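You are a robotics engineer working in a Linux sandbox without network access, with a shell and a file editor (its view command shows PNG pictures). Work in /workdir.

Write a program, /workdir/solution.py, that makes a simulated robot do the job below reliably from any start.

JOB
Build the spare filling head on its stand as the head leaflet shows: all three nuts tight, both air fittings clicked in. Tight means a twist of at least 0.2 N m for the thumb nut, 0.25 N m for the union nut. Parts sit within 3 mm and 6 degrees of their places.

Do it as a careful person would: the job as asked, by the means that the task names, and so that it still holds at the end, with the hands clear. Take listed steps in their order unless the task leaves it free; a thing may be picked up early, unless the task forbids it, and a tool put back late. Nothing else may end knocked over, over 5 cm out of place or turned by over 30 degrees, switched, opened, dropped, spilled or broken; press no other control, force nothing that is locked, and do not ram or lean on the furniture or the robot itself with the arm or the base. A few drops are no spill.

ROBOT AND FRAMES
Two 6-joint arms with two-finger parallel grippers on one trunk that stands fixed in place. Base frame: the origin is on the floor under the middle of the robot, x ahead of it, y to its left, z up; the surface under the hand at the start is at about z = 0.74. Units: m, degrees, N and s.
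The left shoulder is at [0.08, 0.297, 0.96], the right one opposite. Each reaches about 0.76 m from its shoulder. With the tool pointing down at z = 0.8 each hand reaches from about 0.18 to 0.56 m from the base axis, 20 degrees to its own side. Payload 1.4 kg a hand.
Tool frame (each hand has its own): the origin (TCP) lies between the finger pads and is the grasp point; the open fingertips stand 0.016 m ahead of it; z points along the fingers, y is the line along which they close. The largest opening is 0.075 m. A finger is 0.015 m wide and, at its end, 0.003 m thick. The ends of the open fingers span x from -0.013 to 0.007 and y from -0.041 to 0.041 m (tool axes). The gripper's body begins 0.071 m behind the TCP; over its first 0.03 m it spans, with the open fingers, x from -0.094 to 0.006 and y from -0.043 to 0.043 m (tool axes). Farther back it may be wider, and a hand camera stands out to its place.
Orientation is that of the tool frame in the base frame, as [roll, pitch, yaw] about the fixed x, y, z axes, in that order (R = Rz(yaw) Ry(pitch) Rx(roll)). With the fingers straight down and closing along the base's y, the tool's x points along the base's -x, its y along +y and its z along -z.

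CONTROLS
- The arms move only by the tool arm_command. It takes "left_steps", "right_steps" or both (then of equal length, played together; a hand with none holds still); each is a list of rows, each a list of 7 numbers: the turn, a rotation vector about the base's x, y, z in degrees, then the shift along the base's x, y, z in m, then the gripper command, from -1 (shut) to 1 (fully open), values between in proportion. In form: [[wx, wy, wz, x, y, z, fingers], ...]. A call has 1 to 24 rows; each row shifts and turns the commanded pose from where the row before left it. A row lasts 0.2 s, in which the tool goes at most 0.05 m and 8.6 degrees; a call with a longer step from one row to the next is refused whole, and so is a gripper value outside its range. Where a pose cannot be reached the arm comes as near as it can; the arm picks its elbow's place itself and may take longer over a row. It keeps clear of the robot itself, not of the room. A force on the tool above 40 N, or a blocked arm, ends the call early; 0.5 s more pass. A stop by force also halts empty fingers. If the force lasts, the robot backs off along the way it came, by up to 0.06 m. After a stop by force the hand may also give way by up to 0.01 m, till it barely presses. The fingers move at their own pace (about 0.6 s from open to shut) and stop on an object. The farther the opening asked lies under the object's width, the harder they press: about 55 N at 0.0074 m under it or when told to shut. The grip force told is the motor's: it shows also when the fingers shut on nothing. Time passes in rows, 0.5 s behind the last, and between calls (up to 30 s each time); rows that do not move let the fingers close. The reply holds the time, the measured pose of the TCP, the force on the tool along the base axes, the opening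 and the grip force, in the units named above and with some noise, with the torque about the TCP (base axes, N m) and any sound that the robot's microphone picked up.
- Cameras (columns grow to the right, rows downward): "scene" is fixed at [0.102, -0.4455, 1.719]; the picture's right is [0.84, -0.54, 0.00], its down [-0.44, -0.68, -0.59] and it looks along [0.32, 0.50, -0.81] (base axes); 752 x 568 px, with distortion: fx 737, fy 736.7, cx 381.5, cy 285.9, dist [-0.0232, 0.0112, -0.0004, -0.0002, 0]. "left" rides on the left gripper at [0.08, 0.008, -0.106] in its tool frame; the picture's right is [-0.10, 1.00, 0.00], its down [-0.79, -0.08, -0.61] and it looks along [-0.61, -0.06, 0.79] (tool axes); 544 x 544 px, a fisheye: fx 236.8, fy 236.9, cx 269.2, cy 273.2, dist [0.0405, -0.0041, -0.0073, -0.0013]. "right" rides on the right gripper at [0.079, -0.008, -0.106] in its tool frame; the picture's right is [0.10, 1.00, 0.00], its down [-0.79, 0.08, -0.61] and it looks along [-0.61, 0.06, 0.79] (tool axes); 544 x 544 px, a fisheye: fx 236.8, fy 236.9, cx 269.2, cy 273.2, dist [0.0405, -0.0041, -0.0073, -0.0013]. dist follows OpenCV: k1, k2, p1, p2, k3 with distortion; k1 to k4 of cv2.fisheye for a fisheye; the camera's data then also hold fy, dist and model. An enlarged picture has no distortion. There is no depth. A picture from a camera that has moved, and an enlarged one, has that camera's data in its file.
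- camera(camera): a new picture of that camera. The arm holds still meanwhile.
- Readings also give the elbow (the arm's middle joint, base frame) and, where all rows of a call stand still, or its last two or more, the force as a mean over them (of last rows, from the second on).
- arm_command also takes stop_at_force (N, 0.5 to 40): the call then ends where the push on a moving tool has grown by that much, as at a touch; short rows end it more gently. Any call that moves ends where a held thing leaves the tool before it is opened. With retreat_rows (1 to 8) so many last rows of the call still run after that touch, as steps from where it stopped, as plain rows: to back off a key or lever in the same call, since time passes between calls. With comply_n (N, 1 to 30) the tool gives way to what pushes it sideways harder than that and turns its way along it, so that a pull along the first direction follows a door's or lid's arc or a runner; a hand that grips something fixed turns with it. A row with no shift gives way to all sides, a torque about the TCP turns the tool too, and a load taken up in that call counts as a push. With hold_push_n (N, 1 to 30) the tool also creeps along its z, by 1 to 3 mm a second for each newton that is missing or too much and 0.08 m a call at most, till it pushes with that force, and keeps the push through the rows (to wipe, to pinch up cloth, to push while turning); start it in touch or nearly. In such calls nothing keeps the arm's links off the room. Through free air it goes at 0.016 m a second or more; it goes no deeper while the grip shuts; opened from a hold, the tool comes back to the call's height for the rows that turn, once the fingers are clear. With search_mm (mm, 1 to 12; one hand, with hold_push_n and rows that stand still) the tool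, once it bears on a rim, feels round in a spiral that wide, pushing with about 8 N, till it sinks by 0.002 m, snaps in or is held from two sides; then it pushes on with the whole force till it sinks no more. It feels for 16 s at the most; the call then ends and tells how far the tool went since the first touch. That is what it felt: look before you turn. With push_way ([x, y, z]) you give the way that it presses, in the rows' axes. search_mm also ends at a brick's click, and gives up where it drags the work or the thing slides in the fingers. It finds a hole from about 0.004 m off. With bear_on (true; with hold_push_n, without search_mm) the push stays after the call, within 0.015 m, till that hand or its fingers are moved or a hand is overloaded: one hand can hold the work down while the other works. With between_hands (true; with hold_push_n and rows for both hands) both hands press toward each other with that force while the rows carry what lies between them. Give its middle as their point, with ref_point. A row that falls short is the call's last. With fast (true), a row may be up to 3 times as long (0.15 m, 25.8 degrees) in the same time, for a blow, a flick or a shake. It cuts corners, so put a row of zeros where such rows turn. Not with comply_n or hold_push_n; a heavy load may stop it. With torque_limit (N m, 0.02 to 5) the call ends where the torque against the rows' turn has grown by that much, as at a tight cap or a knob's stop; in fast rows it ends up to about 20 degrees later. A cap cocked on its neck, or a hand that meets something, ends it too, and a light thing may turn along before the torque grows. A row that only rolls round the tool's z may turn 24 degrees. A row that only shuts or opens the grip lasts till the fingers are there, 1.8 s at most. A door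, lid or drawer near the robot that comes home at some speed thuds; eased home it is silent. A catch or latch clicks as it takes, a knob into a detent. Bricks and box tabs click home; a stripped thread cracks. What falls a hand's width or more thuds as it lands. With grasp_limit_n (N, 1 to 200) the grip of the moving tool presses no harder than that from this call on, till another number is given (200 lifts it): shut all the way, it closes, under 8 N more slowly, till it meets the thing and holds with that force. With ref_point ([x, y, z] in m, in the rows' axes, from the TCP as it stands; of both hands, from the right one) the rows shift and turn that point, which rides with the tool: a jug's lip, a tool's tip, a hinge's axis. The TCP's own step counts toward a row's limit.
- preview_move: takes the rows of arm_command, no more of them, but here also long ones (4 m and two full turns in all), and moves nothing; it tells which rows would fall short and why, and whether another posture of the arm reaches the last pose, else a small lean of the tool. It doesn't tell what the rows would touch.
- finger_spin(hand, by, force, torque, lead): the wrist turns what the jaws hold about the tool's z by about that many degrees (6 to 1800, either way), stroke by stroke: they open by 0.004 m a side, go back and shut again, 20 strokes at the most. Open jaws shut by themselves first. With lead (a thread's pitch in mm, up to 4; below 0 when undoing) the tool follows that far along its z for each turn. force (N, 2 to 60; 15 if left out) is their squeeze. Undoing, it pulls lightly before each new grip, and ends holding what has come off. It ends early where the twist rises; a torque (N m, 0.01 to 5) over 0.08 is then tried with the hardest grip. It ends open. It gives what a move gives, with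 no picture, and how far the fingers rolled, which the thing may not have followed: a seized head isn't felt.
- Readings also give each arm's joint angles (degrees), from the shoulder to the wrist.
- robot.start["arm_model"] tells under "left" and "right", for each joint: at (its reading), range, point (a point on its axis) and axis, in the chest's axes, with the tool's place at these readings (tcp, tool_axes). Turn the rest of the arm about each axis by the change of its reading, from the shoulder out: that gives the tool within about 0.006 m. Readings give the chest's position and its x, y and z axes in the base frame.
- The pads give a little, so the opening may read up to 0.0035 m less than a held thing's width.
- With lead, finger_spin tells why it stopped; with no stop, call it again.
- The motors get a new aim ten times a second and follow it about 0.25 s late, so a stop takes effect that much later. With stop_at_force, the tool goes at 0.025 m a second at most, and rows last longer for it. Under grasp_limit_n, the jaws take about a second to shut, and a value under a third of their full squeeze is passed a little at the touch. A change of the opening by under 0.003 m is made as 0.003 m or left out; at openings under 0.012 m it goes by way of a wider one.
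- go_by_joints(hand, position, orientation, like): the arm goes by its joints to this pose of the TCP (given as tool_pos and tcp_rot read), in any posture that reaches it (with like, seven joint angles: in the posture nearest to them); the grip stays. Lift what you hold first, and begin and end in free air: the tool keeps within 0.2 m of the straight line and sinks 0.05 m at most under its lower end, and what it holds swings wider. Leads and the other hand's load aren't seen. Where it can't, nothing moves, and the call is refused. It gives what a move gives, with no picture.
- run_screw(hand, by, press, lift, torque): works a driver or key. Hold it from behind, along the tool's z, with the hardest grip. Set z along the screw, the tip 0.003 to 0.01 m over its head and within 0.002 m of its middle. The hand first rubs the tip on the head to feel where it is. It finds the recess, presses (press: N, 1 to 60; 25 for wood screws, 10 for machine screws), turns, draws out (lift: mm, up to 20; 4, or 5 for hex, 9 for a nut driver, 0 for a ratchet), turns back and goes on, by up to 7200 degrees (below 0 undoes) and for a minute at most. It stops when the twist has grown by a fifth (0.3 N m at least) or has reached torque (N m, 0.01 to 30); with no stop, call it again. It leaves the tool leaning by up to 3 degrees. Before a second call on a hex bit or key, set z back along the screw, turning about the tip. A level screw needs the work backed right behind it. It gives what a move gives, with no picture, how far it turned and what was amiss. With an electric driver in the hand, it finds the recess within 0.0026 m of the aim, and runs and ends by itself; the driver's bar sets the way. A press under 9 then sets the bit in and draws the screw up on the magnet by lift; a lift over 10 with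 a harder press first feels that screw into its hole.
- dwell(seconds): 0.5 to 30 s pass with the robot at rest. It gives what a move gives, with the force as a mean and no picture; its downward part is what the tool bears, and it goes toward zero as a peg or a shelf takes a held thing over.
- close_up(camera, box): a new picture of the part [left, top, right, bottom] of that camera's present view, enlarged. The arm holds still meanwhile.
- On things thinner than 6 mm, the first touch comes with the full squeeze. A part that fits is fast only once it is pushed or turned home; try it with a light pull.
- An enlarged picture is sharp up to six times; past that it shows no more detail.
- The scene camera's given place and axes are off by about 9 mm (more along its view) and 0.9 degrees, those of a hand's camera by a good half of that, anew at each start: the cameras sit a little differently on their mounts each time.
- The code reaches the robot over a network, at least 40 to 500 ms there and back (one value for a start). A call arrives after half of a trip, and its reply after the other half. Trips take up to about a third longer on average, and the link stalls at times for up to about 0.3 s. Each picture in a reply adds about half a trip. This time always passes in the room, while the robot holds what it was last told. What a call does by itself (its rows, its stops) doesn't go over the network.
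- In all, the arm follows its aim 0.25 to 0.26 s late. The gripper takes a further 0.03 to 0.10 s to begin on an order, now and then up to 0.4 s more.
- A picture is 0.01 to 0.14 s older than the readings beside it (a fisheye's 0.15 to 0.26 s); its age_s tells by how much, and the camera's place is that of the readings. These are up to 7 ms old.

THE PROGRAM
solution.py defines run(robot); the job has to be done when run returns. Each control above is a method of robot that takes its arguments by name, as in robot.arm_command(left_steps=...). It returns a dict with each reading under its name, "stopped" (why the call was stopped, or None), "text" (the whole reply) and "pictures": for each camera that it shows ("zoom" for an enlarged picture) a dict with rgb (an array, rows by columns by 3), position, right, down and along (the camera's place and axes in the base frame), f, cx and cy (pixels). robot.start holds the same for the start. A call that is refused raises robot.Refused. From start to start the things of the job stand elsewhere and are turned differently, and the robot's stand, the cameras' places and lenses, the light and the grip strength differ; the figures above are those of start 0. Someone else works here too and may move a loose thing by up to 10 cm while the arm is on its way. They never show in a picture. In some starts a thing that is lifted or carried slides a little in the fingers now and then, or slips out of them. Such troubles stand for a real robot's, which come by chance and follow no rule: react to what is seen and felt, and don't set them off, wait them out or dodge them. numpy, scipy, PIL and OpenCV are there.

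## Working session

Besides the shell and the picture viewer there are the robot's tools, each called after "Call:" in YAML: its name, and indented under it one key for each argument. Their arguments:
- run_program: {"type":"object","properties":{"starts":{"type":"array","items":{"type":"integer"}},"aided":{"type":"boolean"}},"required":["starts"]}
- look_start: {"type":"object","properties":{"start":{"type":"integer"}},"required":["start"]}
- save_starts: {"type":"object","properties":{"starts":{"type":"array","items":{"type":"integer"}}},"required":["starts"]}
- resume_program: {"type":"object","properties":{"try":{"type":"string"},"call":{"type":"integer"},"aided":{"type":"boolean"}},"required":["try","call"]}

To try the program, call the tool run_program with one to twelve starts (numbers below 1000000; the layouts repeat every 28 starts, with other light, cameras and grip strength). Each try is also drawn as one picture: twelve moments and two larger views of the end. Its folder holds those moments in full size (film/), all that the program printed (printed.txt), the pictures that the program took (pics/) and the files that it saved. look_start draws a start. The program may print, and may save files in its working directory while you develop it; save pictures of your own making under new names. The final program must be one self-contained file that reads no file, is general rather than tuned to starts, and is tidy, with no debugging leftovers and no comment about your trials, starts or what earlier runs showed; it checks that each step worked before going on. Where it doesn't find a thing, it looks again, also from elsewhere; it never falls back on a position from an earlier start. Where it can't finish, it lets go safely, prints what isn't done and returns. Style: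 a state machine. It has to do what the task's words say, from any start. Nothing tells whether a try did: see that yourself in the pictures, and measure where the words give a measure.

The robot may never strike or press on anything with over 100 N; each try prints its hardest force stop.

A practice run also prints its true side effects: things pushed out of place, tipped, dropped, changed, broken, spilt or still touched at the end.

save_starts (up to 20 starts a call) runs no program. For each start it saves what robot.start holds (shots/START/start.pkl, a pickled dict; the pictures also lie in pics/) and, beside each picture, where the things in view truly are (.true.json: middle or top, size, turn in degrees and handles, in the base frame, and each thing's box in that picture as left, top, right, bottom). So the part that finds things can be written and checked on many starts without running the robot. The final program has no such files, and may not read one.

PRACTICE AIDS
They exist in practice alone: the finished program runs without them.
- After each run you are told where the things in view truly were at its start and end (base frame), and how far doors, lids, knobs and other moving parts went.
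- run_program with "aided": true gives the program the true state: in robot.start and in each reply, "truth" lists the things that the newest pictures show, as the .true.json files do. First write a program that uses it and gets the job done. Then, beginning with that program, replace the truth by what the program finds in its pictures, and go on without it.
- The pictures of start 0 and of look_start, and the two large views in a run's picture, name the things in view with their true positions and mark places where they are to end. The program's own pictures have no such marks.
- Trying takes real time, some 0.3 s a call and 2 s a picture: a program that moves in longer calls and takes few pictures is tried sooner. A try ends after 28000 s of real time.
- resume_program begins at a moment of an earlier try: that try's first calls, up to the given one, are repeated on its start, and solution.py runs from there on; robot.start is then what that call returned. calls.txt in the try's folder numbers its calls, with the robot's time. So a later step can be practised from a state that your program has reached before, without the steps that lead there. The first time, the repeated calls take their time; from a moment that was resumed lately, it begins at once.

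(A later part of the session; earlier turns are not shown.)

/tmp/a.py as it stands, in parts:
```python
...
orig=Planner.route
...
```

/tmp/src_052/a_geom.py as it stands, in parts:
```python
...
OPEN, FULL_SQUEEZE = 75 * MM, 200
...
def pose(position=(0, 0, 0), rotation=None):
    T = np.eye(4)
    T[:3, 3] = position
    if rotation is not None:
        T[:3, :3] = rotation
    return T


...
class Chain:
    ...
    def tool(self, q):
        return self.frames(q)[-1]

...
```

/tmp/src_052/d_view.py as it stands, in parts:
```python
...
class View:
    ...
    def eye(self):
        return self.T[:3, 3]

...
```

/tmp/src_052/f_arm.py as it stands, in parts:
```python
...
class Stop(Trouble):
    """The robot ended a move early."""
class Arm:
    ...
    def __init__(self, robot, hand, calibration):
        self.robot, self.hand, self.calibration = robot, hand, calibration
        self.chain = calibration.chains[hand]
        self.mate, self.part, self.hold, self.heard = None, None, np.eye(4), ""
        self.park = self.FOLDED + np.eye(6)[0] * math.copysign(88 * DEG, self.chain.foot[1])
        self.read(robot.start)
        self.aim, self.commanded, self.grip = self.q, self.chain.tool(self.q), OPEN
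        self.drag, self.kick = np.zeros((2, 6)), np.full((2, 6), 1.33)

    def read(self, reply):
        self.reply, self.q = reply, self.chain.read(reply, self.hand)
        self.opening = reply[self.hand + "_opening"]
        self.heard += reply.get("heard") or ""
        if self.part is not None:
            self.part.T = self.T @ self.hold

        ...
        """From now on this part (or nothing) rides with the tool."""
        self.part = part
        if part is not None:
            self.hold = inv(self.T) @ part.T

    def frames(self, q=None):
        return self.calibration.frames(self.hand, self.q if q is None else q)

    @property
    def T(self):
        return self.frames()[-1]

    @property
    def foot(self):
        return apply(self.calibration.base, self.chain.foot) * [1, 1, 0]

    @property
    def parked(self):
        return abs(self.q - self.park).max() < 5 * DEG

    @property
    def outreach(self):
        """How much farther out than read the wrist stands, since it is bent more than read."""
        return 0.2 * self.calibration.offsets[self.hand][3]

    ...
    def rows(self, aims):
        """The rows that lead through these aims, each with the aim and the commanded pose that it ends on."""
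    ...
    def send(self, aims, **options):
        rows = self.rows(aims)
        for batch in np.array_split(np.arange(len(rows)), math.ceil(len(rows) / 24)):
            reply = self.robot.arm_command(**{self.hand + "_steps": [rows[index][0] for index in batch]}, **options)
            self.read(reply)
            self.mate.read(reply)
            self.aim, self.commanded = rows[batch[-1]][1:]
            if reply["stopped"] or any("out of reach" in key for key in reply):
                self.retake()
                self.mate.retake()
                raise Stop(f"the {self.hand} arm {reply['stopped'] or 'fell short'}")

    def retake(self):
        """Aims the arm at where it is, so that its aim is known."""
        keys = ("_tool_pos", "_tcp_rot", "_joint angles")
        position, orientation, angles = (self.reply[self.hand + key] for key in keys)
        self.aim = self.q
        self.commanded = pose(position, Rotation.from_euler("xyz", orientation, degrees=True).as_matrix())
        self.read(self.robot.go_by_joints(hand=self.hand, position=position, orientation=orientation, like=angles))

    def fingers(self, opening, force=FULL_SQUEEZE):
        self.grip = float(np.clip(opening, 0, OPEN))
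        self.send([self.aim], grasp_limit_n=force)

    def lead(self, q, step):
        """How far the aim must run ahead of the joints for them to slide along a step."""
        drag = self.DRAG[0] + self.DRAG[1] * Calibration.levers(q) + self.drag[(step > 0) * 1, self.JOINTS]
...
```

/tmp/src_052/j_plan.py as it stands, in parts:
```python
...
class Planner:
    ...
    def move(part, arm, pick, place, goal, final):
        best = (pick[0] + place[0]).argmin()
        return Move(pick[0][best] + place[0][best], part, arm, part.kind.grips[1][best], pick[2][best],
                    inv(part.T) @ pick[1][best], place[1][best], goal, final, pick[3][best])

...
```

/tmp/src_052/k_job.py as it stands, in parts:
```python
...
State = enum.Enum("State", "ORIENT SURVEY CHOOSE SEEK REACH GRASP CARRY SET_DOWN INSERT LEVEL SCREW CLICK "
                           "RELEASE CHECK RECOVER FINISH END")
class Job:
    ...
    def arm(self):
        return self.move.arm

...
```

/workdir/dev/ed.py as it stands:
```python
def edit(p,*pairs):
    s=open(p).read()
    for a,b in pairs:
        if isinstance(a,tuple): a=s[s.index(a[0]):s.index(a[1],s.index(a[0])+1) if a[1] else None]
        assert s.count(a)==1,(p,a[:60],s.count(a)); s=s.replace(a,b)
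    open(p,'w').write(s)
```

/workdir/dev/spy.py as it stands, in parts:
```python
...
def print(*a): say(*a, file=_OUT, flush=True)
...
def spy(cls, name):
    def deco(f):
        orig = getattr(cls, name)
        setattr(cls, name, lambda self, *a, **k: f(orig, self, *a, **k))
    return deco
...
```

Call:
run_program:
  starts: [106,107,108,109,111,112,114,116]

```text
start 106: the program ran to its end; ended at 2433 s after 1438 calls; force stops 0; side effects: none; picture: runs/052_start106/film.png
truly, at the start (base frame, m): drip dish middle [0.639, -0.338, 0.749], turned -135.0 degrees; buffer middle [0.531, 0.09, 0.746], turned 176.0 degrees; buffer middle [0.251, 0.252, 0.746], turned 85.0 degrees; carrier plate middle [0.304, -0.011, 0.748], turned 89.0 degrees; valve body middle [0.283, -0.38, 0.779], turned -20.0 degrees; nozzle liner middle [0.585, 0.363, 0.791], turned 115.0 degrees; valve stem middle [0.537, -0.038, 0.789], turned -128.0 degrees; valve spring middle [0.384, 0.079, 0.753], turned 12.0 degrees; valve gasket middle [0.305, -0.27, 0.75], turned -90.0 degrees; air cylinder middle [0.531, -0.293, 0.764], turned 18.0 degrees; cap gripper middle [0.265, 0.394, 0.78], turned 36.0 degrees; photo eye middle [0.261, 0.294, 0.763], turned 3.0 degrees; thumb nut middle [0.378, 0.192, 0.75], turned 36.0 degrees; thumb nut middle [0.346, -0.207, 0.75], turned 169.0 degrees; union nut middle [0.399, -0.361, 0.757], turned -85.0 degrees; blue air fitting middle [0.426, 0.362, 0.748], turned -26.0 degrees
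truly, at the end (base frame, m): drip dish middle [0.464, -0.016, 0.757], turned -90.0 degrees; carrier plate middle [0.464, 0.02, 0.838], turned -90.0 degrees; valve body middle [0.464, -0.015, 0.824], turned 89.0 degrees; air cylinder middle [0.464, -0.015, 0.893], turned 55.0 degrees; cap gripper middle [0.465, 0.056, 0.822], turned 90.0 degrees; photo eye middle [0.465, 0.099, 0.843], turned -17.0 degrees; thumb nut middle [0.465, 0.135, 0.85], turned 3.0 degrees; thumb nut middle [0.465, -0.095, 0.85], turned -174.0 degrees; union nut middle [0.464, -0.015, 0.871], turned -57.0 degrees; blue air fitting middle [0.464, -0.015, 0.923], turned -150.0 degrees; black air fitting middle [0.465, 0.056, 0.868], turned 152.0 degrees; tap plunger middle [0.325, -0.565, 0.758], turned -90.0 degrees; tap body middle [0.325, -0.637, 0.774], turned 0.0 degrees; tap plunger middle [0.395, -0.566, 0.758], turned -92.0 degrees; tap body middle [0.395, -0.637, 0.774], turned 0.0 degrees
REACH: the carrier plate has been moved
REACH: the union nut has been moved
The filling head is built.

start 107: the program ran to its end; ended at 2227 s after 1330 calls; force stops 0; side effects: none; picture: runs/052_start107/film.png
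truly, at the start (base frame, m): drip dish middle [0.579, -0.41, 0.749], turned -64.0 degrees; buffer middle [0.291, 0.347, 0.746], turned -48.0 degrees; buffer middle [0.412, 0.395, 0.746], turned -179.0 degrees; carrier plate middle [0.311, 0.022, 0.748], turned -86.0 degrees; valve body middle [0.505, -0.179, 0.779], turned -42.0 degrees; nozzle liner middle [0.41, 0.154, 0.791], turned -29.0 degrees; valve stem middle [0.608, -0.048, 0.789], turned -47.0 degrees; valve spring middle [0.596, -0.313, 0.753], turned 24.0 degrees; valve gasket middle [0.351, -0.268, 0.75], turned -94.0 degrees; air cylinder middle [0.343, -0.196, 0.764], turned -176.0 degrees; cap gripper middle [0.514, 0.388, 0.78], turned -59.0 degrees; photo eye middle [0.605, 0.052, 0.763], turned 141.0 degrees; thumb nut middle [0.418, -0.163, 0.75], turned 75.0 degrees; thumb nut middle [0.405, 0.032, 0.75], turned 59.0 degrees; union nut middle [0.407, -0.403, 0.757], turned 151.0 degrees; blue air fitting middle [0.536, 0.058, 0.756], turned 54.0 degrees
truly, at the end (base frame, m): drip dish middle [0.514, -0.016, 0.757], turned -91.0 degrees; carrier plate middle [0.514, 0.019, 0.838], turned -90.0 degrees; valve body middle [0.514, -0.016, 0.824], turned -91.0 degrees; air cylinder middle [0.514, -0.016, 0.893], turned -165.0 degrees; cap gripper middle [0.515, 0.055, 0.822], turned -90.0 degrees; photo eye middle [0.515, 0.1, 0.843], turned 163.0 degrees; thumb nut middle [0.515, 0.135, 0.85], turned 119.0 degrees; thumb nut middle [0.515, -0.095, 0.85], turned 56.0 degrees; union nut middle [0.514, -0.016, 0.871], turned -169.0 degrees; blue air fitting middle [0.514, -0.016, 0.923], turned -135.0 degrees; black air fitting middle [0.515, 0.055, 0.868], turned -116.0 degrees; tap plunger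 middle [0.375, -0.565, 0.758], turned -90.0 degrees; tap body middle [0.375, -0.637, 0.774], turned 0.0 degrees
REACH: the nozzle liner has been moved
The filling head is built.

start 108: the program ran to its end; ended at 2475 s after 1524 calls; force stops 0; side effects: none; picture: runs/052_start108/film.png
truly, at the start (base frame, m): drip dish middle [0.482, -0.49, 0.749], turned 74.0 degrees; buffer middle [0.379, 0.273, 0.746], turned 154.0 degrees; buffer middle [0.669, 0.348, 0.746], turned -146.0 degrees; carrier plate middle [0.375, -0.027, 0.748], turned -77.0 degrees; valve body middle [0.502, -0.2, 0.779], turned -104.0 degrees; nozzle liner middle [0.734, 0.309, 0.791], turned 171.0 degrees; valve stem middle [0.519, 0.361, 0.789], turned -114.0 degrees; valve spring middle [0.674, -0.422, 0.753], turned 148.0 degrees; valve gasket middle [0.403, -0.32, 0.75], turned -93.0 degrees; air cylinder middle [0.352, -0.212, 0.764], turned 10.0 degrees; cap gripper middle [0.633, 0.009, 0.78], turned 117.0 degrees; photo eye middle [0.564, 0.13, 0.763], turned 77.0 degrees; thumb nut middle [0.478, 0.064, 0.75], turned 91.0 degrees; thumb nut middle [0.455, -0.392, 0.75], turned -70.0 degrees; union nut middle [0.642, -0.34, 0.757], turned -146.0 degrees; blue air fitting middle [0.379, 0.246, 0.748], turned -48.0 degrees
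truly, at the end (base frame, m): drip dish middle [0.564, -0.066, 0.757], turned 89.0 degrees; buffer middle [0.566, -0.146, 0.824], turned 34.0 degrees; carrier plate middle [0.565, -0.03, 0.838], turned -90.0 degrees; valve body middle [0.565, -0.065, 0.824], turned -91.0 degrees; air cylinder middle [0.565, -0.065, 0.893], turned 25.0 degrees; cap gripper middle [0.566, 0.007, 0.822], turned 90.0 degrees; photo eye middle [0.566, 0.05, 0.843], turned 101.0 degrees; thumb nut middle [0.565, 0.085, 0.85], turned 93.0 degrees; thumb nut middle [0.565, -0.145, 0.85], turned -39.0 degrees; union nut middle [0.565, -0.065, 0.871], turned -149.0 degrees; blue air fitting middle [0.565, -0.065, 0.923], turned -137.0 degrees; black air fitting middle [0.566, 0.007, 0.868], turned 180.0 degrees
REACH: the buffer is not where it seemed to be
REACH: the blue air fitting is not where it seemed to be
The filling head is built.

start 109: the program ran to its end; ended at 2849 s after 1546 calls; force stops 0; side effects: none; picture: runs/052_start109/film.png
truly, at the start (base frame, m): drip dish middle [0.396, -0.125, 0.749], turned 172.0 degrees; buffer middle [0.359, -0.009, 0.746], turned 75.0 degrees; buffer middle [0.538, 0.222, 0.746], turned -118.0 degrees; carrier plate middle [0.25, 0.124, 0.748], turned -88.0 degrees; valve body middle [0.296, -0.283, 0.779], turned 111.0 degrees; nozzle liner middle [0.417, 0.155, 0.799], turned 58.0 degrees; valve stem middle [0.35, 0.478, 0.789], turned -95.0 degrees; valve spring middle [0.517, -0.293, 0.753], turned -42.0 degrees; valve gasket middle [0.307, -0.168, 0.75], turned -89.0 degrees; air cylinder middle [0.586, -0.106, 0.764], turned -88.0 degrees; cap gripper middle [0.525, 0.28, 0.78], turned 75.0 degrees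; photo eye middle [0.338, 0.22, 0.763], turned 37.0 degrees; thumb nut middle [0.412, -0.036, 0.75], turned 65.0 degrees; thumb nut middle [0.328, 0.091, 0.75], turned 138.0 degrees; union nut middle [0.509, -0.088, 0.757], turned 103.0 degrees; blue air fitting middle [0.236, 0.343, 0.748], turned -117.0 degrees
truly, at the end (base frame, m): drip dish middle [0.464, 0.084, 0.757], turned -90.0 degrees; buffer middle [0.465, 0.234, 0.824], turned 104.0 degrees; carrier plate middle [0.465, 0.119, 0.838], turned -90.0 degrees; valve body middle [0.465, 0.084, 0.824], turned 89.0 degrees; air cylinder middle [0.464, 0.084, 0.893], turned -67.0 degrees; cap gripper middle [0.466, 0.156, 0.822], turned 90.0 degrees; photo eye middle [0.465, 0.199, 0.843], turned -4.0 degrees; thumb nut middle [0.465, 0.235, 0.85], turned -173.0 degrees; thumb nut middle [0.465, 0.005, 0.85], turned 111.0 degrees; union nut middle [0.465, 0.084, 0.871], turned 112.0 degrees; blue air fitting middle [0.464, 0.084, 0.923], turned 160.0 degrees; black air fitting middle [0.466, 0.156, 0.868], turned -150.0 degrees; tap plunger middle [0.325, -0.465, 0.758], turned -90.0 degrees; tap body middle [0.325, -0.537, 0.774], turned 0.0 degrees; tap plunger middle [0.395, -0.465, 0.758], turned -90.0 degrees; tap body middle [0.395, -0.537, 0.774], turned 0.0 degrees
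INSERT: the cap gripper does not go in
INSERT: the blue air fitting has slid in the fingers
INSERT: the blue air fitting has slid in the fingers
CARRY: it found no way there; nothing moved
CARRY: it found no way there; nothing moved
INSERT: the left arm fell short
The filling head is built.

start 111: the program ran to its end; ended at 2503 s after 1322 calls; force stops 0; side effects: none; picture: runs/052_start111/film.png
truly, at the start (base frame, m): drip dish middle [0.685, -0.239, 0.749], turned -160.0 degrees; buffer middle [0.296, 0.367, 0.746], turned 8.0 degrees; buffer middle [0.401, 0.18, 0.746], turned -156.0 degrees; carrier plate middle [0.311, 0.105, 0.748], turned -92.0 degrees; valve body middle [0.51, -0.075, 0.779], turned 106.0 degrees; nozzle liner middle [0.498, 0.096, 0.799], turned -62.0 degrees; valve stem middle [0.288, 0.291, 0.789], turned 39.0 degrees; valve spring middle [0.385, 0.033, 0.753], turned -26.0 degrees; valve gasket middle [0.357, -0.171, 0.75], turned -86.0 degrees; air cylinder middle [0.571, -0.331, 0.764], turned 71.0 degrees; cap gripper middle [0.431, 0.494, 0.78], turned -127.0 degrees; photo eye middle [0.284, 0.458, 0.763], turned -148.0 degrees; thumb nut middle [0.425, -0.113, 0.75], turned -130.0 degrees; thumb nut middle [0.524, -0.224, 0.75], turned -50.0 degrees; union nut middle [0.439, -0.289, 0.757], turned 171.0 degrees; blue air fitting middle [0.595, 0.301, 0.748], turned 66.0 degrees
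truly, at the end (base frame, m): drip dish middle [0.515, 0.085, 0.757], turned -91.0 degrees; buffer middle [0.515, 0.235, 0.824], turned -144.0 degrees; carrier plate middle [0.515, 0.12, 0.838], turned -90.0 degrees; valve body middle [0.515, 0.085, 0.824], turned 89.0 degrees; air cylinder middle [0.515, 0.085, 0.893], turned 113.0 degrees; cap gripper middle [0.516, 0.156, 0.822], turned 90.0 degrees; photo eye middle [0.515, 0.2, 0.843], turned 103.0 degrees; thumb nut middle [0.515, 0.235, 0.85], turned -96.0 degrees; thumb nut middle [0.515, 0.005, 0.85], turned -35.0 degrees; union nut middle [0.515, 0.085, 0.871], turned -167.0 degrees; blue air fitting middle [0.515, 0.085, 0.923], turned -120.0 degrees; black air fitting middle [0.516, 0.156, 0.868], turned 180.0 degrees; tap plunger middle [0.375, -0.465, 0.758], turned -90.0 degrees; tap body middle [0.375, -0.537, 0.774], turned 0.0 degrees; tap plunger middle [0.445, -0.465, 0.758], turned -90.0 degrees
CHECK: the valve spring is 2.2 mm and 1 degrees off
The filling head is built.

start 112: the program ran to its end; ended at 2373 s after 1280 calls; force stops 0; side effects: none; picture: runs/052_start112/film.png
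truly, at the start (base frame, m): drip dish middle [0.557, -0.096, 0.749], turned 171.0 degrees; buffer middle [0.402, 0.273, 0.746], turned -84.0 degrees; buffer middle [0.493, 0.273, 0.746], turned 1.0 degrees; carrier plate middle [0.313, 0.089, 0.748], turned -92.0 degrees; valve body middle [0.429, -0.318, 0.779], turned 57.0 degrees; nozzle liner middle [0.53, 0.497, 0.791], turned -167.0 degrees; valve stem middle [0.285, 0.477, 0.789], turned -171.0 degrees; valve spring middle [0.448, -0.021, 0.753], turned -109.0 degrees; valve gasket middle [0.355, -0.17, 0.75], turned -90.0 degrees; air cylinder middle [0.547, -0.222, 0.764], turned 103.0 degrees; cap gripper middle [0.585, 0.17, 0.78], turned -110.0 degrees; photo eye middle [0.382, 0.212, 0.763], turned -123.0 degrees; thumb nut middle [0.42, 0.085, 0.75], turned -170.0 degrees; thumb nut middle [0.436, 0.173, 0.75], turned -118.0 degrees; union nut middle [0.621, -0.345, 0.757], turned -31.0 degrees; blue air fitting middle [0.431, 0.22, 0.748], turned -166.0 degrees
truly, at the end (base frame, m): drip dish middle [0.514, 0.084, 0.757], turned -90.0 degrees; buffer middle [0.516, 0.235, 0.824], turned -107.0 degrees; carrier plate middle [0.514, 0.12, 0.838], turned -90.0 degrees; valve body middle [0.514, 0.085, 0.824], turned 89.0 degrees; air cylinder middle [0.514, 0.085, 0.893], turned 146.0 degrees; cap gripper middle [0.515, 0.156, 0.822], turned -91.0 degrees; photo eye middle [0.515, 0.2, 0.843], turned -164.0 degrees; thumb nut middle [0.515, 0.235, 0.85], turned -174.0 degrees; thumb nut middle [0.515, 0.005, 0.85], turned -135.0 degrees; union nut middle [0.514, 0.085, 0.871], turned 11.0 degrees; blue air fitting middle [0.514, 0.085, 0.923], turned -71.0 degrees; black air fitting middle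 [0.515, 0.156, 0.868], turned 180.0 degrees; tap plunger middle [0.375, -0.465, 0.758], turned -90.0 degrees; tap body middle [0.375, -0.537, 0.774], turned 0.0 degrees; tap plunger middle [0.445, -0.465, 0.758], turned -90.0 degrees
CHECK: the valve spring is 2.6 mm and 1 degrees off
The filling head is built.

start 114: the program ran to its end; ended at 2220 s after 1247 calls; force stops 0; side effects: none; picture: runs/052_start114/film.png
truly, at the start (base frame, m): drip dish middle [0.419, -0.406, 0.749], turned -159.0 degrees; buffer middle [0.6, 0.143, 0.746], turned 97.0 degrees; buffer middle [0.399, -0.139, 0.746], turned -122.0 degrees; carrier plate middle [0.329, 0.033, 0.748], turned -78.0 degrees; valve body middle [0.584, -0.139, 0.779], turned -78.0 degrees; nozzle liner middle [0.445, 0.402, 0.791], turned 59.0 degrees; valve stem middle [0.294, 0.248, 0.789], turned 38.0 degrees; valve spring middle [0.59, -0.442, 0.753], turned 133.0 degrees; valve gasket middle [0.352, -0.274, 0.75], turned -94.0 degrees; air cylinder middle [0.497, -0.167, 0.764], turned -99.0 degrees; cap gripper middle [0.445, 0.132, 0.78], turned 78.0 degrees; photo eye middle [0.585, 0.202, 0.763], turned -89.0 degrees; thumb nut middle [0.445, -0.01, 0.75], turned -74.0 degrees; thumb nut middle [0.421, -0.261, 0.75], turned -76.0 degrees; union nut middle [0.6, -0.263, 0.757], turned 153.0 degrees; blue air fitting middle [0.508, 0.0, 0.756], turned 0.0 degrees
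truly, at the end (base frame, m): drip dish middle [0.515, -0.015, 0.757], turned -90.0 degrees; carrier plate middle [0.514, 0.019, 0.838], turned -90.0 degrees; valve body middle [0.514, -0.016, 0.824], turned -91.0 degrees; nozzle liner middle [0.514, -0.016, 0.824], turned 13.0 degrees; air cylinder middle [0.514, -0.016, 0.893], turned -125.0 degrees; cap gripper middle [0.515, 0.056, 0.822], turned 90.0 degrees; photo eye middle [0.514, 0.1, 0.843], turned -132.0 degrees; thumb nut middle [0.515, -0.095, 0.85], turned -45.0 degrees; thumb nut middle [0.515, 0.135, 0.85], turned -43.0 degrees; union nut middle [0.514, -0.016, 0.871], turned -180.0 degrees; blue air fitting middle [0.514, -0.016, 0.923], turned -35.0 degrees; black air fitting middle [0.515, 0.056, 0.868], turned -166.0 degrees; tap plunger middle [0.375, -0.565, 0.758], turned -90.0 degrees; tap body middle [0.375, -0.637, 0.774], turned 0.0 degrees
The filling head is built.

start 116: the program ran to its end; ended at 2565 s after 1377 calls; force stops 0; side effects: none; picture: runs/052_start116/film.png
truly, at the start (base frame, m): drip dish middle [0.296, -0.165, 0.749], turned 57.0 degrees; buffer middle [0.35, 0.645, 0.746], turned 171.0 degrees; buffer middle [0.368, 0.335, 0.746], turned -130.0 degrees; carrier plate middle [0.25, 0.292, 0.748], turned -90.0 degrees; valve body middle [0.372, 0.175, 0.779], turned 92.0 degrees; nozzle liner middle [0.486, 0.302, 0.799], turned -42.0 degrees; valve stem middle [0.431, 0.427, 0.789], turned -67.0 degrees; valve spring middle [0.511, -0.052, 0.753], turned 157.0 degrees; valve gasket middle [0.305, -0.02, 0.75], turned -90.0 degrees; air cylinder middle [0.641, -0.074, 0.764], turned -49.0 degrees; cap gripper middle [0.501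, 0.655, 0.78], turned -23.0 degrees; photo eye middle [0.584, 0.396, 0.763], turned -21.0 degrees; thumb nut middle [0.543, 0.174, 0.75], turned 69.0 degrees; thumb nut middle [0.251, 0.064, 0.75], turned -113.0 degrees; union nut middle [0.466, 0.073, 0.757], turned -161.0 degrees; blue air fitting middle [0.533, 0.434, 0.748], turned -96.0 degrees
truly, at the end (base frame, m): drip dish middle [0.464, 0.236, 0.757], turned 90.0 degrees; buffer middle [0.465, 0.155, 0.824], turned 89.0 degrees; buffer middle [0.466, 0.384, 0.824], turned -129.0 degrees; carrier plate middle [0.465, 0.269, 0.838], turned -90.0 degrees; valve body middle [0.465, 0.234, 0.824], turned 89.0 degrees; nozzle liner middle [0.465, 0.234, 0.824], turned -42.0 degrees; air cylinder middle [0.464, 0.234, 0.893], turned -29.0 degrees; cap gripper middle [0.466, 0.305, 0.822], turned -90.0 degrees; photo eye middle [0.466, 0.349, 0.843], turned 7.0 degrees; thumb nut middle [0.465, 0.385, 0.85], turned 103.0 degrees; thumb nut middle [0.465, 0.155, 0.85], turned -54.0 degrees; union nut middle [0.465, 0.234, 0.871], turned -107.0 degrees; blue air fitting middle [0.464, 0.234, 0.923], turned -133.0 degrees; black air fitting middle [0.466, 0.305, 0.868], turned -166.0 degrees; tap body middle [0.325, -0.387, 0.774], turned 0.0 degrees; tap plunger middle [0.325, -0.315, 0.758], turned -90.0 degrees
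REACH: the buffer has been moved
The filling head is built.
```

```bash
cd /workdir; cmp solution.py runs/052_start109/solution.py && echo same; cat runs/052_start109/printed.txt; grep -n "go_by_joints" runs/052_start109/calls.txt | tail -20; tail -3 runs/052_start109/calls.txt; ls runs/052_start109 runs/052_start109/film; ls runs/052_start109/pics | wc -l
```

```text
same
INSERT: the cap gripper does not go in
INSERT: the blue air fitting has slid in the fingers
INSERT: the blue air fitting has slid in the fingers
CARRY: it found no way there; nothing moved
CARRY: it found no way there; nothing moved
INSERT: the left arm fell short
The filling head is built.
1:1 0.9 s go_by_joints
4:4 9.9 s go_by_joints
1493:1493 2769.3 s go_by_joints
1494:1494 2770.3 s go_by_joints
1542 2841.5 s arm_command
1543 2845.5 s arm_command
1544 2849.3 s arm_command
runs/052_start109:
calls.txt
film
film.png
pics
printed.txt
solution.py

runs/052_start109/film:
00_0s.png
01_104s.png
02_212s.png
03_448s.png
04_732s.png
05_965s.png
06_1400s.png
07_1626s.png
08_1909s.png
09_2276s.png
10_2391s.png
11_2849s.png
806
```

View /workdir/runs/052_start109/film.png

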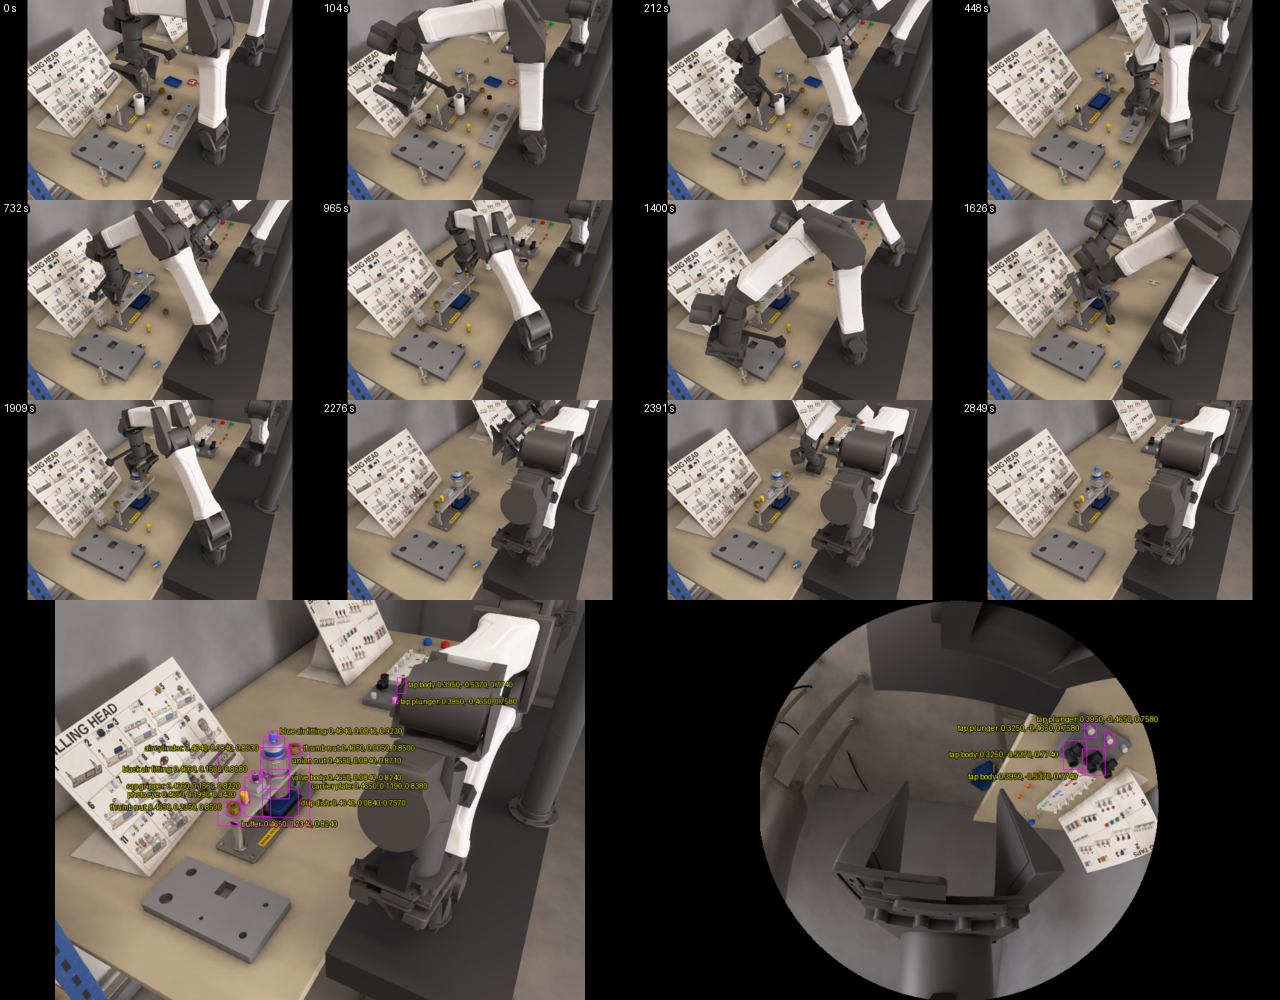

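```bash
cd /workdir; grep -h "out of reach" runs/0[2-5]*/dev.txt | cut -c1-420 | sort | uniq -c | sort -rn | head -12; grep -l "found no way" runs/0*/dev.txt runs/0*/printed.txt
```

```text
      1    !! 661 {'left hand out of reach, approached as far as the arm can': "row 9 (row 9: the arm would meet the robot's body; short by 0.015 m and 0.0 degrees)"}
      1    !! 441 {'left hand out of reach, approached as far as the arm can': "row 1 (row 1: the arm can't take that pose from this posture; short by 0.0 m and 3.0 degrees)"}
      1    !! 212 {'right hand out of reach, approached as far as the arm can': "row 10 (row 10: the arm would meet the robot's body; short by 0.005 m and 1.0 degrees)"}
      1    !! 192 {'left hand out of reach, approached as far as the arm can': "row 8 (row 8: the arm would meet the robot's body; short by 0.008 m and 0.0 degrees)"}
      1    !! 190 {'left hand out of reach, approached as far as the arm can': "row 1 (row 1: the arm would meet the robot's body; short by 0.005 m and 0.0 degrees)"}
      1    !! 142 {'right hand out of reach, approached as far as the arm can': "row 19 (row 19: the arm would meet the robot's body; short by 0.003 m and 0.0 degrees)"}
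      1    !! 138 {'right hand out of reach, approached as far as the arm can': "row 19 (row 19: the arm would meet the robot's body; short by 0.004 m and 0.0 degrees)"}
      1    !! 1334 {'right hand out of reach, approached as far as the arm can': "row 1 (row 1: the arm can't take that pose from this posture; short by 0.0 m and 3.0 degrees)"}
      1    !! 1331 {'left hand out of reach, approached as far as the arm can': "row 1 (row 1: the arm would meet the robot's body; short by 0.008 m and 2.0 degrees)"}
      1    !! 133 {'right hand out of reach, approached as far as the arm can': "row 19 (row 19: the arm would meet the robot's body; short by 0.008 m and 0.0 degrees)"}
      1    !! 1328 {'left hand out of reach, approached as far as the arm can': "row 1 (row 1: the arm would meet the robot's body; short by 0.011 m and 3.0 degrees)"}
      1    !! 1325 {'left hand out of reach, approached as far as the arm can': "row 1 (row 1: the arm would meet the robot's body; short by 0.01 m and 2.0 degrees)"}
runs/052_start109/printed.txt
```

```bash
cd /workdir; sed -n 1385,1500p runs/052_start109/calls.txt | awk '{printf "%s %s %s | ", $1,$2,$4} NR%6==0{print ""}'; echo; ls runs/052_start109/pics | tail -70 | tr '\n' ' '
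```

```text
1385 2537.8 arm_command | 1386 2539.0 arm_command | 1387 2540.6 arm_command | 1388 2541.6 arm_command | 1389 2544.3 arm_command | 1390 2550.1 arm_command | 
1391 2552.7 arm_command | 1392 2556.2 arm_command | 1393 2559.6 arm_command | 1394 2559.8 close_up | 1395 2560.4 close_up | 1396 2562.8 arm_command | 
1397 2564.9 arm_command | 1398 2567.1 arm_command | 1399 2570.0 arm_command | 1400 2570.3 close_up | 1401 2570.8 close_up | 1402 2571.4 close_up | 
1403 2573.8 arm_command | 1404 2576.2 arm_command | 1405 2579.9 arm_command | 1406 2583.3 arm_command | 1407 2587.1 arm_command | 1408 2591.5 arm_command | 
1409 2595.6 arm_command | 1410 2599.9 arm_command | 1411 2603.7 arm_command | 1412 2608.2 arm_command | 1413 2613.4 arm_command | 1414 2613.7 close_up | 
1415 2617.1 arm_command | 1416 2618.0 arm_command | 1417 2619.3 arm_command | 1418 2621.7 arm_command | 1419 2624.9 arm_command | 1420 2626.9 arm_command | 
1421 2628.9 arm_command | 1422 2629.2 camera | 1423 2629.6 camera | 1424 2630.7 close_up | 1425 2633.6 arm_command | 1426 2635.8 arm_command | 
1427 2637.8 arm_command | 1428 2639.8 arm_command | 1429 2641.8 arm_command | 1430 2643.8 arm_command | 1431 2645.8 arm_command | 1432 2647.7 arm_command | 
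1433 2649.8 arm_command | 1434 2650.0 close_up | 1435 2652.2 arm_command | 1436 2654.2 arm_command | 1437 2656.2 arm_command | 1438 2657.4 arm_command | 
1439 2658.6 arm_command | 1440 2659.7 arm_command | 1441 2660.9 arm_command | 1442 2662.1 arm_command | 1443 2663.5 arm_command | 1444 2664.5 arm_command | 
1445 2666.9 arm_command | 1446 2671.4 arm_command | 1447 2675.9 arm_command | 1448 2678.5 arm_command | 1449 2682.6 arm_command | 1450 2686.4 arm_command | 
1451 2686.7 close_up | 1452 2687.2 close_up | 1453 2687.8 close_up | 1454 2690.4 arm_command | 1455 2693.0 arm_command | 1456 2695.2 arm_command | 
1457 2697.6 arm_command | 1458 2700.0 arm_command | 1459 2702.5 arm_command | 1460 2704.8 arm_command | 1461 2706.8 arm_command | 1462 2708.8 arm_command | 
1463 2710.8 arm_command | 1464 2711.1 close_up | 1465 2711.8 close_up | 1466 2715.5 arm_command | 1467 2717.9 arm_command | 1468 2720.3 arm_command | 
1469 2722.7 arm_command | 1470 2725.1 arm_command | 1471 2727.4 arm_command | 1472 2729.9 arm_command | 1473 2732.3 arm_command | 1474 2734.3 arm_command | 
1475 2736.3 arm_command | 1476 2738.3 arm_command | 1477 2738.6 close_up | 1478 2739.2 close_up | 1479 2743.0 arm_command | 1480 2745.6 arm_command | 
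1481 2748.1 arm_command | 1482 2750.5 arm_command | 1483 2752.9 arm_command | 1484 2755.4 arm_command | 1485 2757.9 arm_command | 1486 2760.3 arm_command | 
1487 2762.3 arm_command | 1488 2764.3 arm_command | 1489 2766.2 arm_command | 1490 2766.5 close_up | 1491 2767.0 close_up | 1492 2768.4 arm_command | 
1493 2769.3 go_by_joints | 1494 2770.3 go_by_joints | 1495 2773.8 arm_command | 1496 2775.8 arm_command | 1497 2776.1 close_up | 1498 2776.7 close_up | 
1499 2777.3 close_up | 1500 2778.9 arm_command | 
880_zoom.json 880_zoom.png 890_zoom.json 890_zoom.png 891_zoom.json 891_zoom.png 894_zoom.json 894_zoom.png 895_zoom.json 895_zoom.png 899_zoom.json 899_zoom.png 900_zoom.json 900_zoom.png 902_zoom.json 902_zoom.png 903_zoom.json 903_zoom.png 909_zoom.json 909_zoom.png 910_zoom.json 910_zoom.png 912_zoom.json 912_zoom.png 913_zoom.json 913_zoom.png 920_zoom.json 920_zoom.png 921_zoom.json 921_zoom.png 925_right.json 925_right.png 926_scene.json 926_scene.png 927_zoom.json 927_zoom.png 930_zoom.json 930_zoom.png 938_zoom.json 938_zoom.png 939_zoom.json 939_zoom.png 948_zoom.json 948_zoom.png 949_zoom.json 949_zoom.png 960_zoom.json 960_zoom.png 961_zoom.json 961_zoom.png 969_zoom.json 969_zoom.png 970_zoom.json 970_zoom.png 972_zoom.json 972_zoom.png 973_zoom.json 973_zoom.png 979_zoom.json 979_zoom.png 980_zoom.json 980_zoom.png 984_right.json 984_right.png 985_scene.json 985_scene.png 986_zoom.json 986_zoom.png 990_zoom.json 990_zoom.png 
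```

```bash
cd /workdir; python - <<'E'
exec(open('/workdir/dev/ed.py').read())
edit('src/f_arm.py',
('''        self.mate, self.part, self.hold, self.heard = None, None, np.eye(4), ""
''','''        self.mate, self.part, self.hold, self.heard, self.adrift = None, None, np.eye(4), "", False
'''),
('''        self.aim, self.commanded, self.grip = self.q, self.chain.tool(self.q), OPEN
''','''        self.aim, self.commanded, self.grip = self.q, self.measured, OPEN
'''),
('''    @property
    def foot(self):
''','''    @property
    def measured(self):
        """The tool's pose as the robot reads it, in base axes."""
        turn = Rotation.from_euler("xyz", self.reply[self.hand + "_tcp_rot"], degrees=True)
        return pose(self.reply[self.hand + "_tool_pos"], turn.as_matrix())

    @property
    def foot(self):
'''),
('''            self.aim, self.commanded = rows[batch[-1]][1:]
            if reply["stopped"] or any("out of reach" in key for key in reply):
                self.retake()
                self.mate.retake()
                raise Stop(f"the {self.hand} arm {reply['stopped'] or 'fell short'}")

    def retake(self):
        """Aims the arm at where it is, so that its aim is known."""
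        keys = ("_tool_pos", "_tcp_rot", "_joint angles")
        position, orientation, angles = (self.reply[self.hand + key] for key in keys)
        self.aim = self.q
        self.commanded = pose(position, Rotation.from_euler("xyz", orientation, degrees=True).as_matrix())
        self.read(self.robot.go_by_joints(hand=self.hand, position=position, orientation=orientation, like=angles))
''','''            if reply["stopped"] or any("out of reach" in key for key in reply):
                self.aim, self.commanded = self.q, self.measured
                self.retake()
                self.mate.retake()
                raise Stop(f"the {self.hand} arm {reply['stopped'] or 'fell short'}")
        self.aim, self.commanded = rows[-1][1:]
        if self.adrift:
            self.retake()

    def retake(self):
        """Aims the arm at where it is, so that its aim is known; if that is refused, it is due after the next move."""
        keys = ("_tool_pos", "_tcp_rot", "_joint angles")
        position, orientation, angles = (self.reply[self.hand + key] for key in keys)
        self.adrift = True
        with contextlib.suppress(self.robot.Refused):
            reply = self.robot.go_by_joints(hand=self.hand, position=position, orientation=orientation, like=angles)
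            self.aim, self.commanded, self.adrift = self.q, self.measured, False
            self.read(reply)
'''))
E
diff /tmp/src_052/f_arm.py src/f_arm.py; cat dev/spy_job.py | tail -50; grep -n "^[A-Z]* call" runs/051_start101/dev.txt | head -8
```

```text
29c29
<         self.mate, self.part, self.hold, self.heard = None, None, np.eye(4), ""
---
>         self.mate, self.part, self.hold, self.heard, self.adrift = None, None, np.eye(4), "", False
32c32
<         self.aim, self.commanded, self.grip = self.q, self.chain.tool(self.q), OPEN
---
>         self.aim, self.commanded, self.grip = self.q, self.measured, OPEN
55a56,61
>     def measured(self):
>         """The tool's pose as the robot reads it, in base axes."""
>         turn = Rotation.from_euler("xyz", self.reply[self.hand + "_tcp_rot"], degrees=True)
>         return pose(self.reply[self.hand + "_tool_pos"], turn.as_matrix())
> 
>     @property
119d124
<             self.aim, self.commanded = rows[batch[-1]][1:]
120a126
>                 self.aim, self.commanded = self.q, self.measured
123a130,132
>         self.aim, self.commanded = rows[-1][1:]
>         if self.adrift:
>             self.retake()
126c135
<         """Aims the arm at where it is, so that its aim is known."""
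---
>         """Aims the arm at where it is, so that its aim is known; if that is refused, it is due after the next move."""
129,131c138,142
<         self.aim = self.q
<         self.commanded = pose(position, Rotation.from_euler("xyz", orientation, degrees=True).as_matrix())
<         self.read(self.robot.go_by_joints(hand=self.hand, position=position, orientation=orientation, like=angles))
---
>         self.adrift = True
>         with contextlib.suppress(self.robot.Refused):
>             reply = self.robot.go_by_joints(hand=self.hand, position=position, orientation=orientation, like=angles)
>             self.aim, self.commanded, self.adrift = self.q, self.measured, False
>             self.read(reply)
        print(name.upper(), 'call', _CALLS[0], 't', _TRUTH.get('t'), 'cpu %.0f' % time.process_time(), *((m.part.kind.name, m.arm.hand, 'final' if m.final else 'stage %s' % (m.goal[:3, 3] / MM).round(), 'cost %.1f' % m.cost + 'T' * int(m.tight), 'tilt %.0f' % (math.acos(np.clip(-m.place[2, 2], -1, 1)) / DEG)) if name == 'reach' else ()))
        os.makedirs('ck', exist_ok=True)
        with open('ck/%d.pkl' % _CALLS[0], 'wb') as f: _Pickler(f).dump((name, _flat(self), _TRUTH))
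        return orig(self)
def _flat(job):
    P = job.world.parts; m = job.move
    return dict(job={k: v for k, v in vars(job).items() if isinstance(v, (int, float, bool, np.ndarray))},
                cal={k: v for k, v in vars(job.calibration).items() if k != 'chains'},
                arms={h: ({k: v for k, v in vars(a).items() if k not in ('robot', 'calibration', 'chain', 'part', 'reply', 'mate')}, a.part and P.index(a.part)) for h, a in job.arms.items()},
                eyes=(job.eyes.mounts, job.eyes.scene), leaflet=job.world.leaflet.T,
                parts=[{k: v for k, v in vars(p).items() if k not in ('kind', 'shape', 'host', 'drawn')} for p in P],
                move=m and {**vars(m), 'part': P.index(m.part), 'arm': m.arm.hand})
def _restore(robot, path):
    name, d, tr = pickle.load(open(path, 'rb')); _TRUTH.update(tr); now = robot.start
    robot.start = pickle.load(open(os.path.dirname(os.path.dirname(path)) + '/start.pkl', 'rb')); job = Job(robot); P = job.world.parts
    vars(job).update(d['job']); vars(job.calibration).update(d['cal']); job.eyes.mounts, job.eyes.scene = d['eyes']; job.world.leaflet.T = d['leaflet']
    if '/024_' in path:
        c = job.calibration; h, q, seen, wh = c.sightings[-1]; c.state[4:] = np.concatenate([(np.r_[c.offsets[h], c.sag[h]] - c.USUAL[:2].ravel()).tolist() + (c.state[4:].reshape(2, 18)[i, 12:] * c.PRIOR[16:22]).tolist() for i, h in enumerate(HANDS)]) / (c.PRIOR[4:] + 1e-12)
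    for p, v in zip(P, d['parts']): vars(p).update(v)
    for h, (v, i) in d['arms'].items(): vars(job.arms[h]).update(v); job.arms[h].part = None if i is None else P[i]; job.arms[h].commanded = v.get('commanded', job.arms[h].chain.tool(v['aim']))
    if d['move']: job.move = Move(**{**d['move'], 'part': P[d['move']['part']], 'arm': job.arms[d['move']['arm']]})
    for a in job.arms.values(): a.reply = now if 't' in now else a.reply
    _CALLS[0] = int(os.path.basename(path)[:-4]); return job, State['CHOOSE' if name == 'reach' else name.upper()]
def run(robot):
    robot = _Robot(robot)
    for st in State:
        if hasattr(Job, st.name.lower()): _wrap_state(st.name.lower())
    if robot.start.get('t') == 0:
        job, state = Job(robot), State.ORIENT
        _TRUTH['now'] = robot.start.get('truth')
        g = [t for t in _things() if 'gasket' in t['name']]
        if g: _TRUTH['W'] = inv(hinge(2, -90 * DEG, [*(np.round((np.array(g[0]['centre'][:2]) + [.145, .27]) / .05) * .05 + [.015, .02]), .74]))
    else:
        job, state = _restore(robot, RESUME)
    pickle.dump(robot.start, open('start.pkl', 'wb'))
    _LAST['job'] = job
    try: job.run(state)
    except Exception: print(traceback.format_exc()); say(traceback.format_exc()[-200:])
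    say('done', sum(p.done for p in job.world.parts), 'troubles', job.troubles, 'cpu %.0f' % time.process_time(), 'MB', __import__('resource').getrusage(0).ru_maxrss // 1024)
@spy(Finder, 'accept')
def _(orig, self, part, T):
    sc = self.template(part.kind).scores(self.charts, T[None])[0]; orig(self, part, T)
    _LAST.setdefault('acc', []).append('%s %d %s%s' % (part.kind.name.split()[-1], sc * 100, (part.middle / MM).round().astype(int).tolist(), '' if T[2, 2] > .995 else T[:3, 2].round(2).tolist()))
@spy(Finder, 'search')
def _(orig, self, *a):
    _LAST['acc'] = []; orig(self, *a); print('  reg', '|'.join(_LAST['reg'][-9:])); print('  found', len(self.charts), ' | '.join(_LAST['acc']), 'MISSING', [p.kind.name for p in self.world.parts if p.T is None])
@spy(Finder, 'chart')
def _(orig, self, views):
    orig(self, views)
    if len(views) > 1: dump('chart', [pack(v) for v in views], {h: (a.q, a.opening, a.frames()) for h, a in _LAST['job'].arms.items()}, _CALLS[0])
1:ORIENT call 0 t None cpu 0
2:SURVEY call 46 t 81.5 cpu 4
5:CHOOSE call 102 t 122.7 cpu 26
6:REACH call 102 t 122.7 cpu 27 buffer left final cost 0.4 tilt 20
8:GRASP call 106 t 142.2 cpu 27
13:CARRY call 112 t 152.0 cpu 28
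14:INSERT call 115 t 160.4 cpu 28
20:RELEASE call 130 t 176.8 cpu 29
```

```bash
cd /workdir; python - <<'E'
exec(open('/workdir/dev/ed.py').read())
edit('src/f_arm.py',
('''            self.mate.read(reply)
            if reply["stopped"]''','''            self.mate.read(reply)
            self.aim, self.commanded = rows[batch[-1]][1:]
            if reply["stopped"]'''),
('''        self.aim, self.commanded = rows[-1][1:]
        if self.adrift:''','''        if self.adrift:'''))
E
sed -n 116,145p src/f_arm.py; grep -n "class _Robot" -A16 dev/spy*.py
cat > dev/exp_adrift.py <<'E'
_ST = {'cut': 0, 'refuse': 0}
@spy(Job, 'run')
def _(orig, self, state):
    robot = self.robot; cmd, gbj = robot.arm_command, robot.go_by_joints
    def arm_command(**k):
        key = next(x for x in k if x.endswith('_steps'))
        if _ST['cut'] < 1 and self.move and self.arm.part and len(k[key]) > 12:
            _ST['cut'] += 1; _ST['refuse'] = 3
            k[key] = k[key][:8]; reply = dict(cmd(**k)); reply['x out of reach'] = 'test'; print('   TEST cut'); return reply
        return cmd(**k)
    def go_by_joints(**k):
        if _ST['refuse'] > 0:
            _ST['refuse'] -= 1; print('   TEST refused', k['hand']); raise robot.Refused('test')
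        print('   TEST retaken', k['hand']); return gbj(**k)
    robot.arm_command, robot.go_by_joints = arm_command, go_by_joints
    return orig(self, state)
@spy(Job, 'choose')
def _(orig, self):
    return State.FINISH if sum(p.done for p in self.world.parts) >= 2 else orig(self)
E
RES=runs/051_start101/ck/102.pkl dev/mk.sh dev/exp2.py dev/exp_adrift.py
```

```text
                rows.append(([*map(float, (*turn, *shift)), float(2 * self.grip / OPEN - 1)], here, T))
        return rows

    def send(self, aims, **options):
        rows = self.rows(aims)
        for batch in np.array_split(np.arange(len(rows)), math.ceil(len(rows) / 24)):
            reply = self.robot.arm_command(**{self.hand + "_steps": [rows[index][0] for index in batch]}, **options)
            self.read(reply)
            self.mate.read(reply)
            self.aim, self.commanded = rows[batch[-1]][1:]
            if reply["stopped"] or any("out of reach" in key for key in reply):
                self.aim, self.commanded = self.q, self.measured
                self.retake()
                self.mate.retake()
                raise Stop(f"the {self.hand} arm {reply['stopped'] or 'fell short'}")
        if self.adrift:
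            self.retake()

    def retake(self):
        """Aims the arm at where it is, so that its aim is known; if that is refused, it is due after the next move."""
        keys = ("_tool_pos", "_tcp_rot", "_joint angles")
        position, orientation, angles = (self.reply[self.hand + key] for key in keys)
        self.adrift = True
        with contextlib.suppress(self.robot.Refused):
            reply = self.robot.go_by_joints(hand=self.hand, position=position, orientation=orientation, like=angles)
            self.aim, self.commanded, self.adrift = self.q, self.measured, False
            self.read(reply)

    def fingers(self, opening, force=FULL_SQUEEZE):
        self.grip = float(np.clip(opening, 0, OPEN))
dev/spy_job.py:17:class _Robot:
dev/spy_job.py-18-    def __init__(s, r): s._r = r; s.start = r.start; s.Refused = r.Refused
dev/spy_job.py-19-    def __getattr__(s, n):
dev/spy_job.py-20-        if n.startswith('_'): raise AttributeError(n)
dev/spy_job.py-21-        def f(**k):
dev/spy_job.py-22-            _CALLS[0] += 1; r = getattr(s._r, n)(**k)
dev/spy_job.py-23-            if r.get('truth'): _TRUTH['now'] = r['truth']
dev/spy_job.py-24-            odd = {a: b for a, b in r.items() if not a.startswith(('left_', 'right_', 'chest', 'left joints', 'right joints')) and a not in ('t', 'text', 'pictures', 'truth') and not a.startswith(('stopped in', 'stops so')) and b}
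dev/spy_job.py-25-            if odd: print('   !!', _CALLS[0], odd)
dev/spy_job.py-26-            if 't' in r: _TRUTH['t'] = r['t']
dev/spy_job.py-27-            return r
dev/spy_job.py-28-        return f
dev/spy_job.py-29-def _things():
dev/spy_job.py-30-    t = _TRUTH.get('now') or []
dev/spy_job.py-31-    return t['things'] if isinstance(t, dict) else t
dev/spy_job.py-32-def _true(job, part):
dev/spy_job.py-33-    if 'W' not in _TRUTH or part.T is None: return ''
```

Call:
resume_program:
  try: "051_start101"
  call: 102

```text
start 101: the program ran to its end; ended at 316 s after 121 calls; force stops 0; side effects: none; picture: runs/053_start101/film.png
truly, at the start (base frame, m): drip dish middle [0.54, -0.403, 0.749], turned 27.0 degrees; buffer middle [0.55, 0.238, 0.746], turned 25.0 degrees; buffer middle [0.329, 0.33, 0.746], turned -169.0 degrees; carrier plate middle [0.27, -0.054, 0.748], turned -89.0 degrees; valve body middle [0.373, -0.215, 0.779], turned 179.0 degrees; nozzle liner middle [0.506, 0.34, 0.791], turned 37.0 degrees; valve stem middle [0.453, 0.119, 0.789], turned 141.0 degrees; valve spring middle [0.364, 0.056, 0.753], turned 116.0 degrees; valve gasket middle [0.303, -0.325, 0.75], turned -89.0 degrees; air cylinder middle [0.452, -0.299, 0.764], turned 86.0 degrees; cap gripper middle [0.534, 0.083, 0.78], turned 15.0 degrees; photo eye middle [0.271, 0.249, 0.763], turned -59.0 degrees; thumb nut middle [0.526, -0.116, 0.75], turned -63.0 degrees; thumb nut middle [0.325, 0.135, 0.75], turned -27.0 degrees; union nut middle [0.379, -0.449, 0.757], turned -123.0 degrees; blue air fitting middle [0.476, -0.046, 0.756], turned -49.0 degrees
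truly, at the end (base frame, m): drip dish middle [0.54, -0.403, 0.749], turned 27.0 degrees; buffer middle [0.465, -0.145, 0.824], turned -33.0 degrees; buffer middle [0.465, 0.085, 0.824], turned -146.0 degrees; carrier plate middle [0.27, -0.054, 0.748], turned -89.0 degrees; valve body middle [0.373, -0.215, 0.779], turned 179.0 degrees; nozzle liner middle [0.506, 0.34, 0.791], turned 37.0 degrees; valve stem middle [0.453, 0.119, 0.789], turned 141.0 degrees; valve spring middle [0.364, 0.056, 0.753], turned 116.0 degrees; valve gasket middle [0.303, -0.325, 0.75], turned -89.0 degrees; air cylinder middle [0.452, -0.299, 0.764], turned 86.0 degrees; cap gripper middle [0.534, 0.083, 0.78], turned 15.0 degrees; photo eye middle [0.271, 0.249, 0.763], turned -59.0 degrees; thumb nut middle [0.526, -0.116, 0.75], turned -63.0 degrees; thumb nut middle [0.325, 0.135, 0.75], turned -27.0 degrees; union nut middle [0.379, -0.449, 0.757], turned -123.0 degrees; blue air fitting middle [0.476, -0.046, 0.756], turned -49.0 degrees
done 2 troubles 1 cpu 12 MB 251
```

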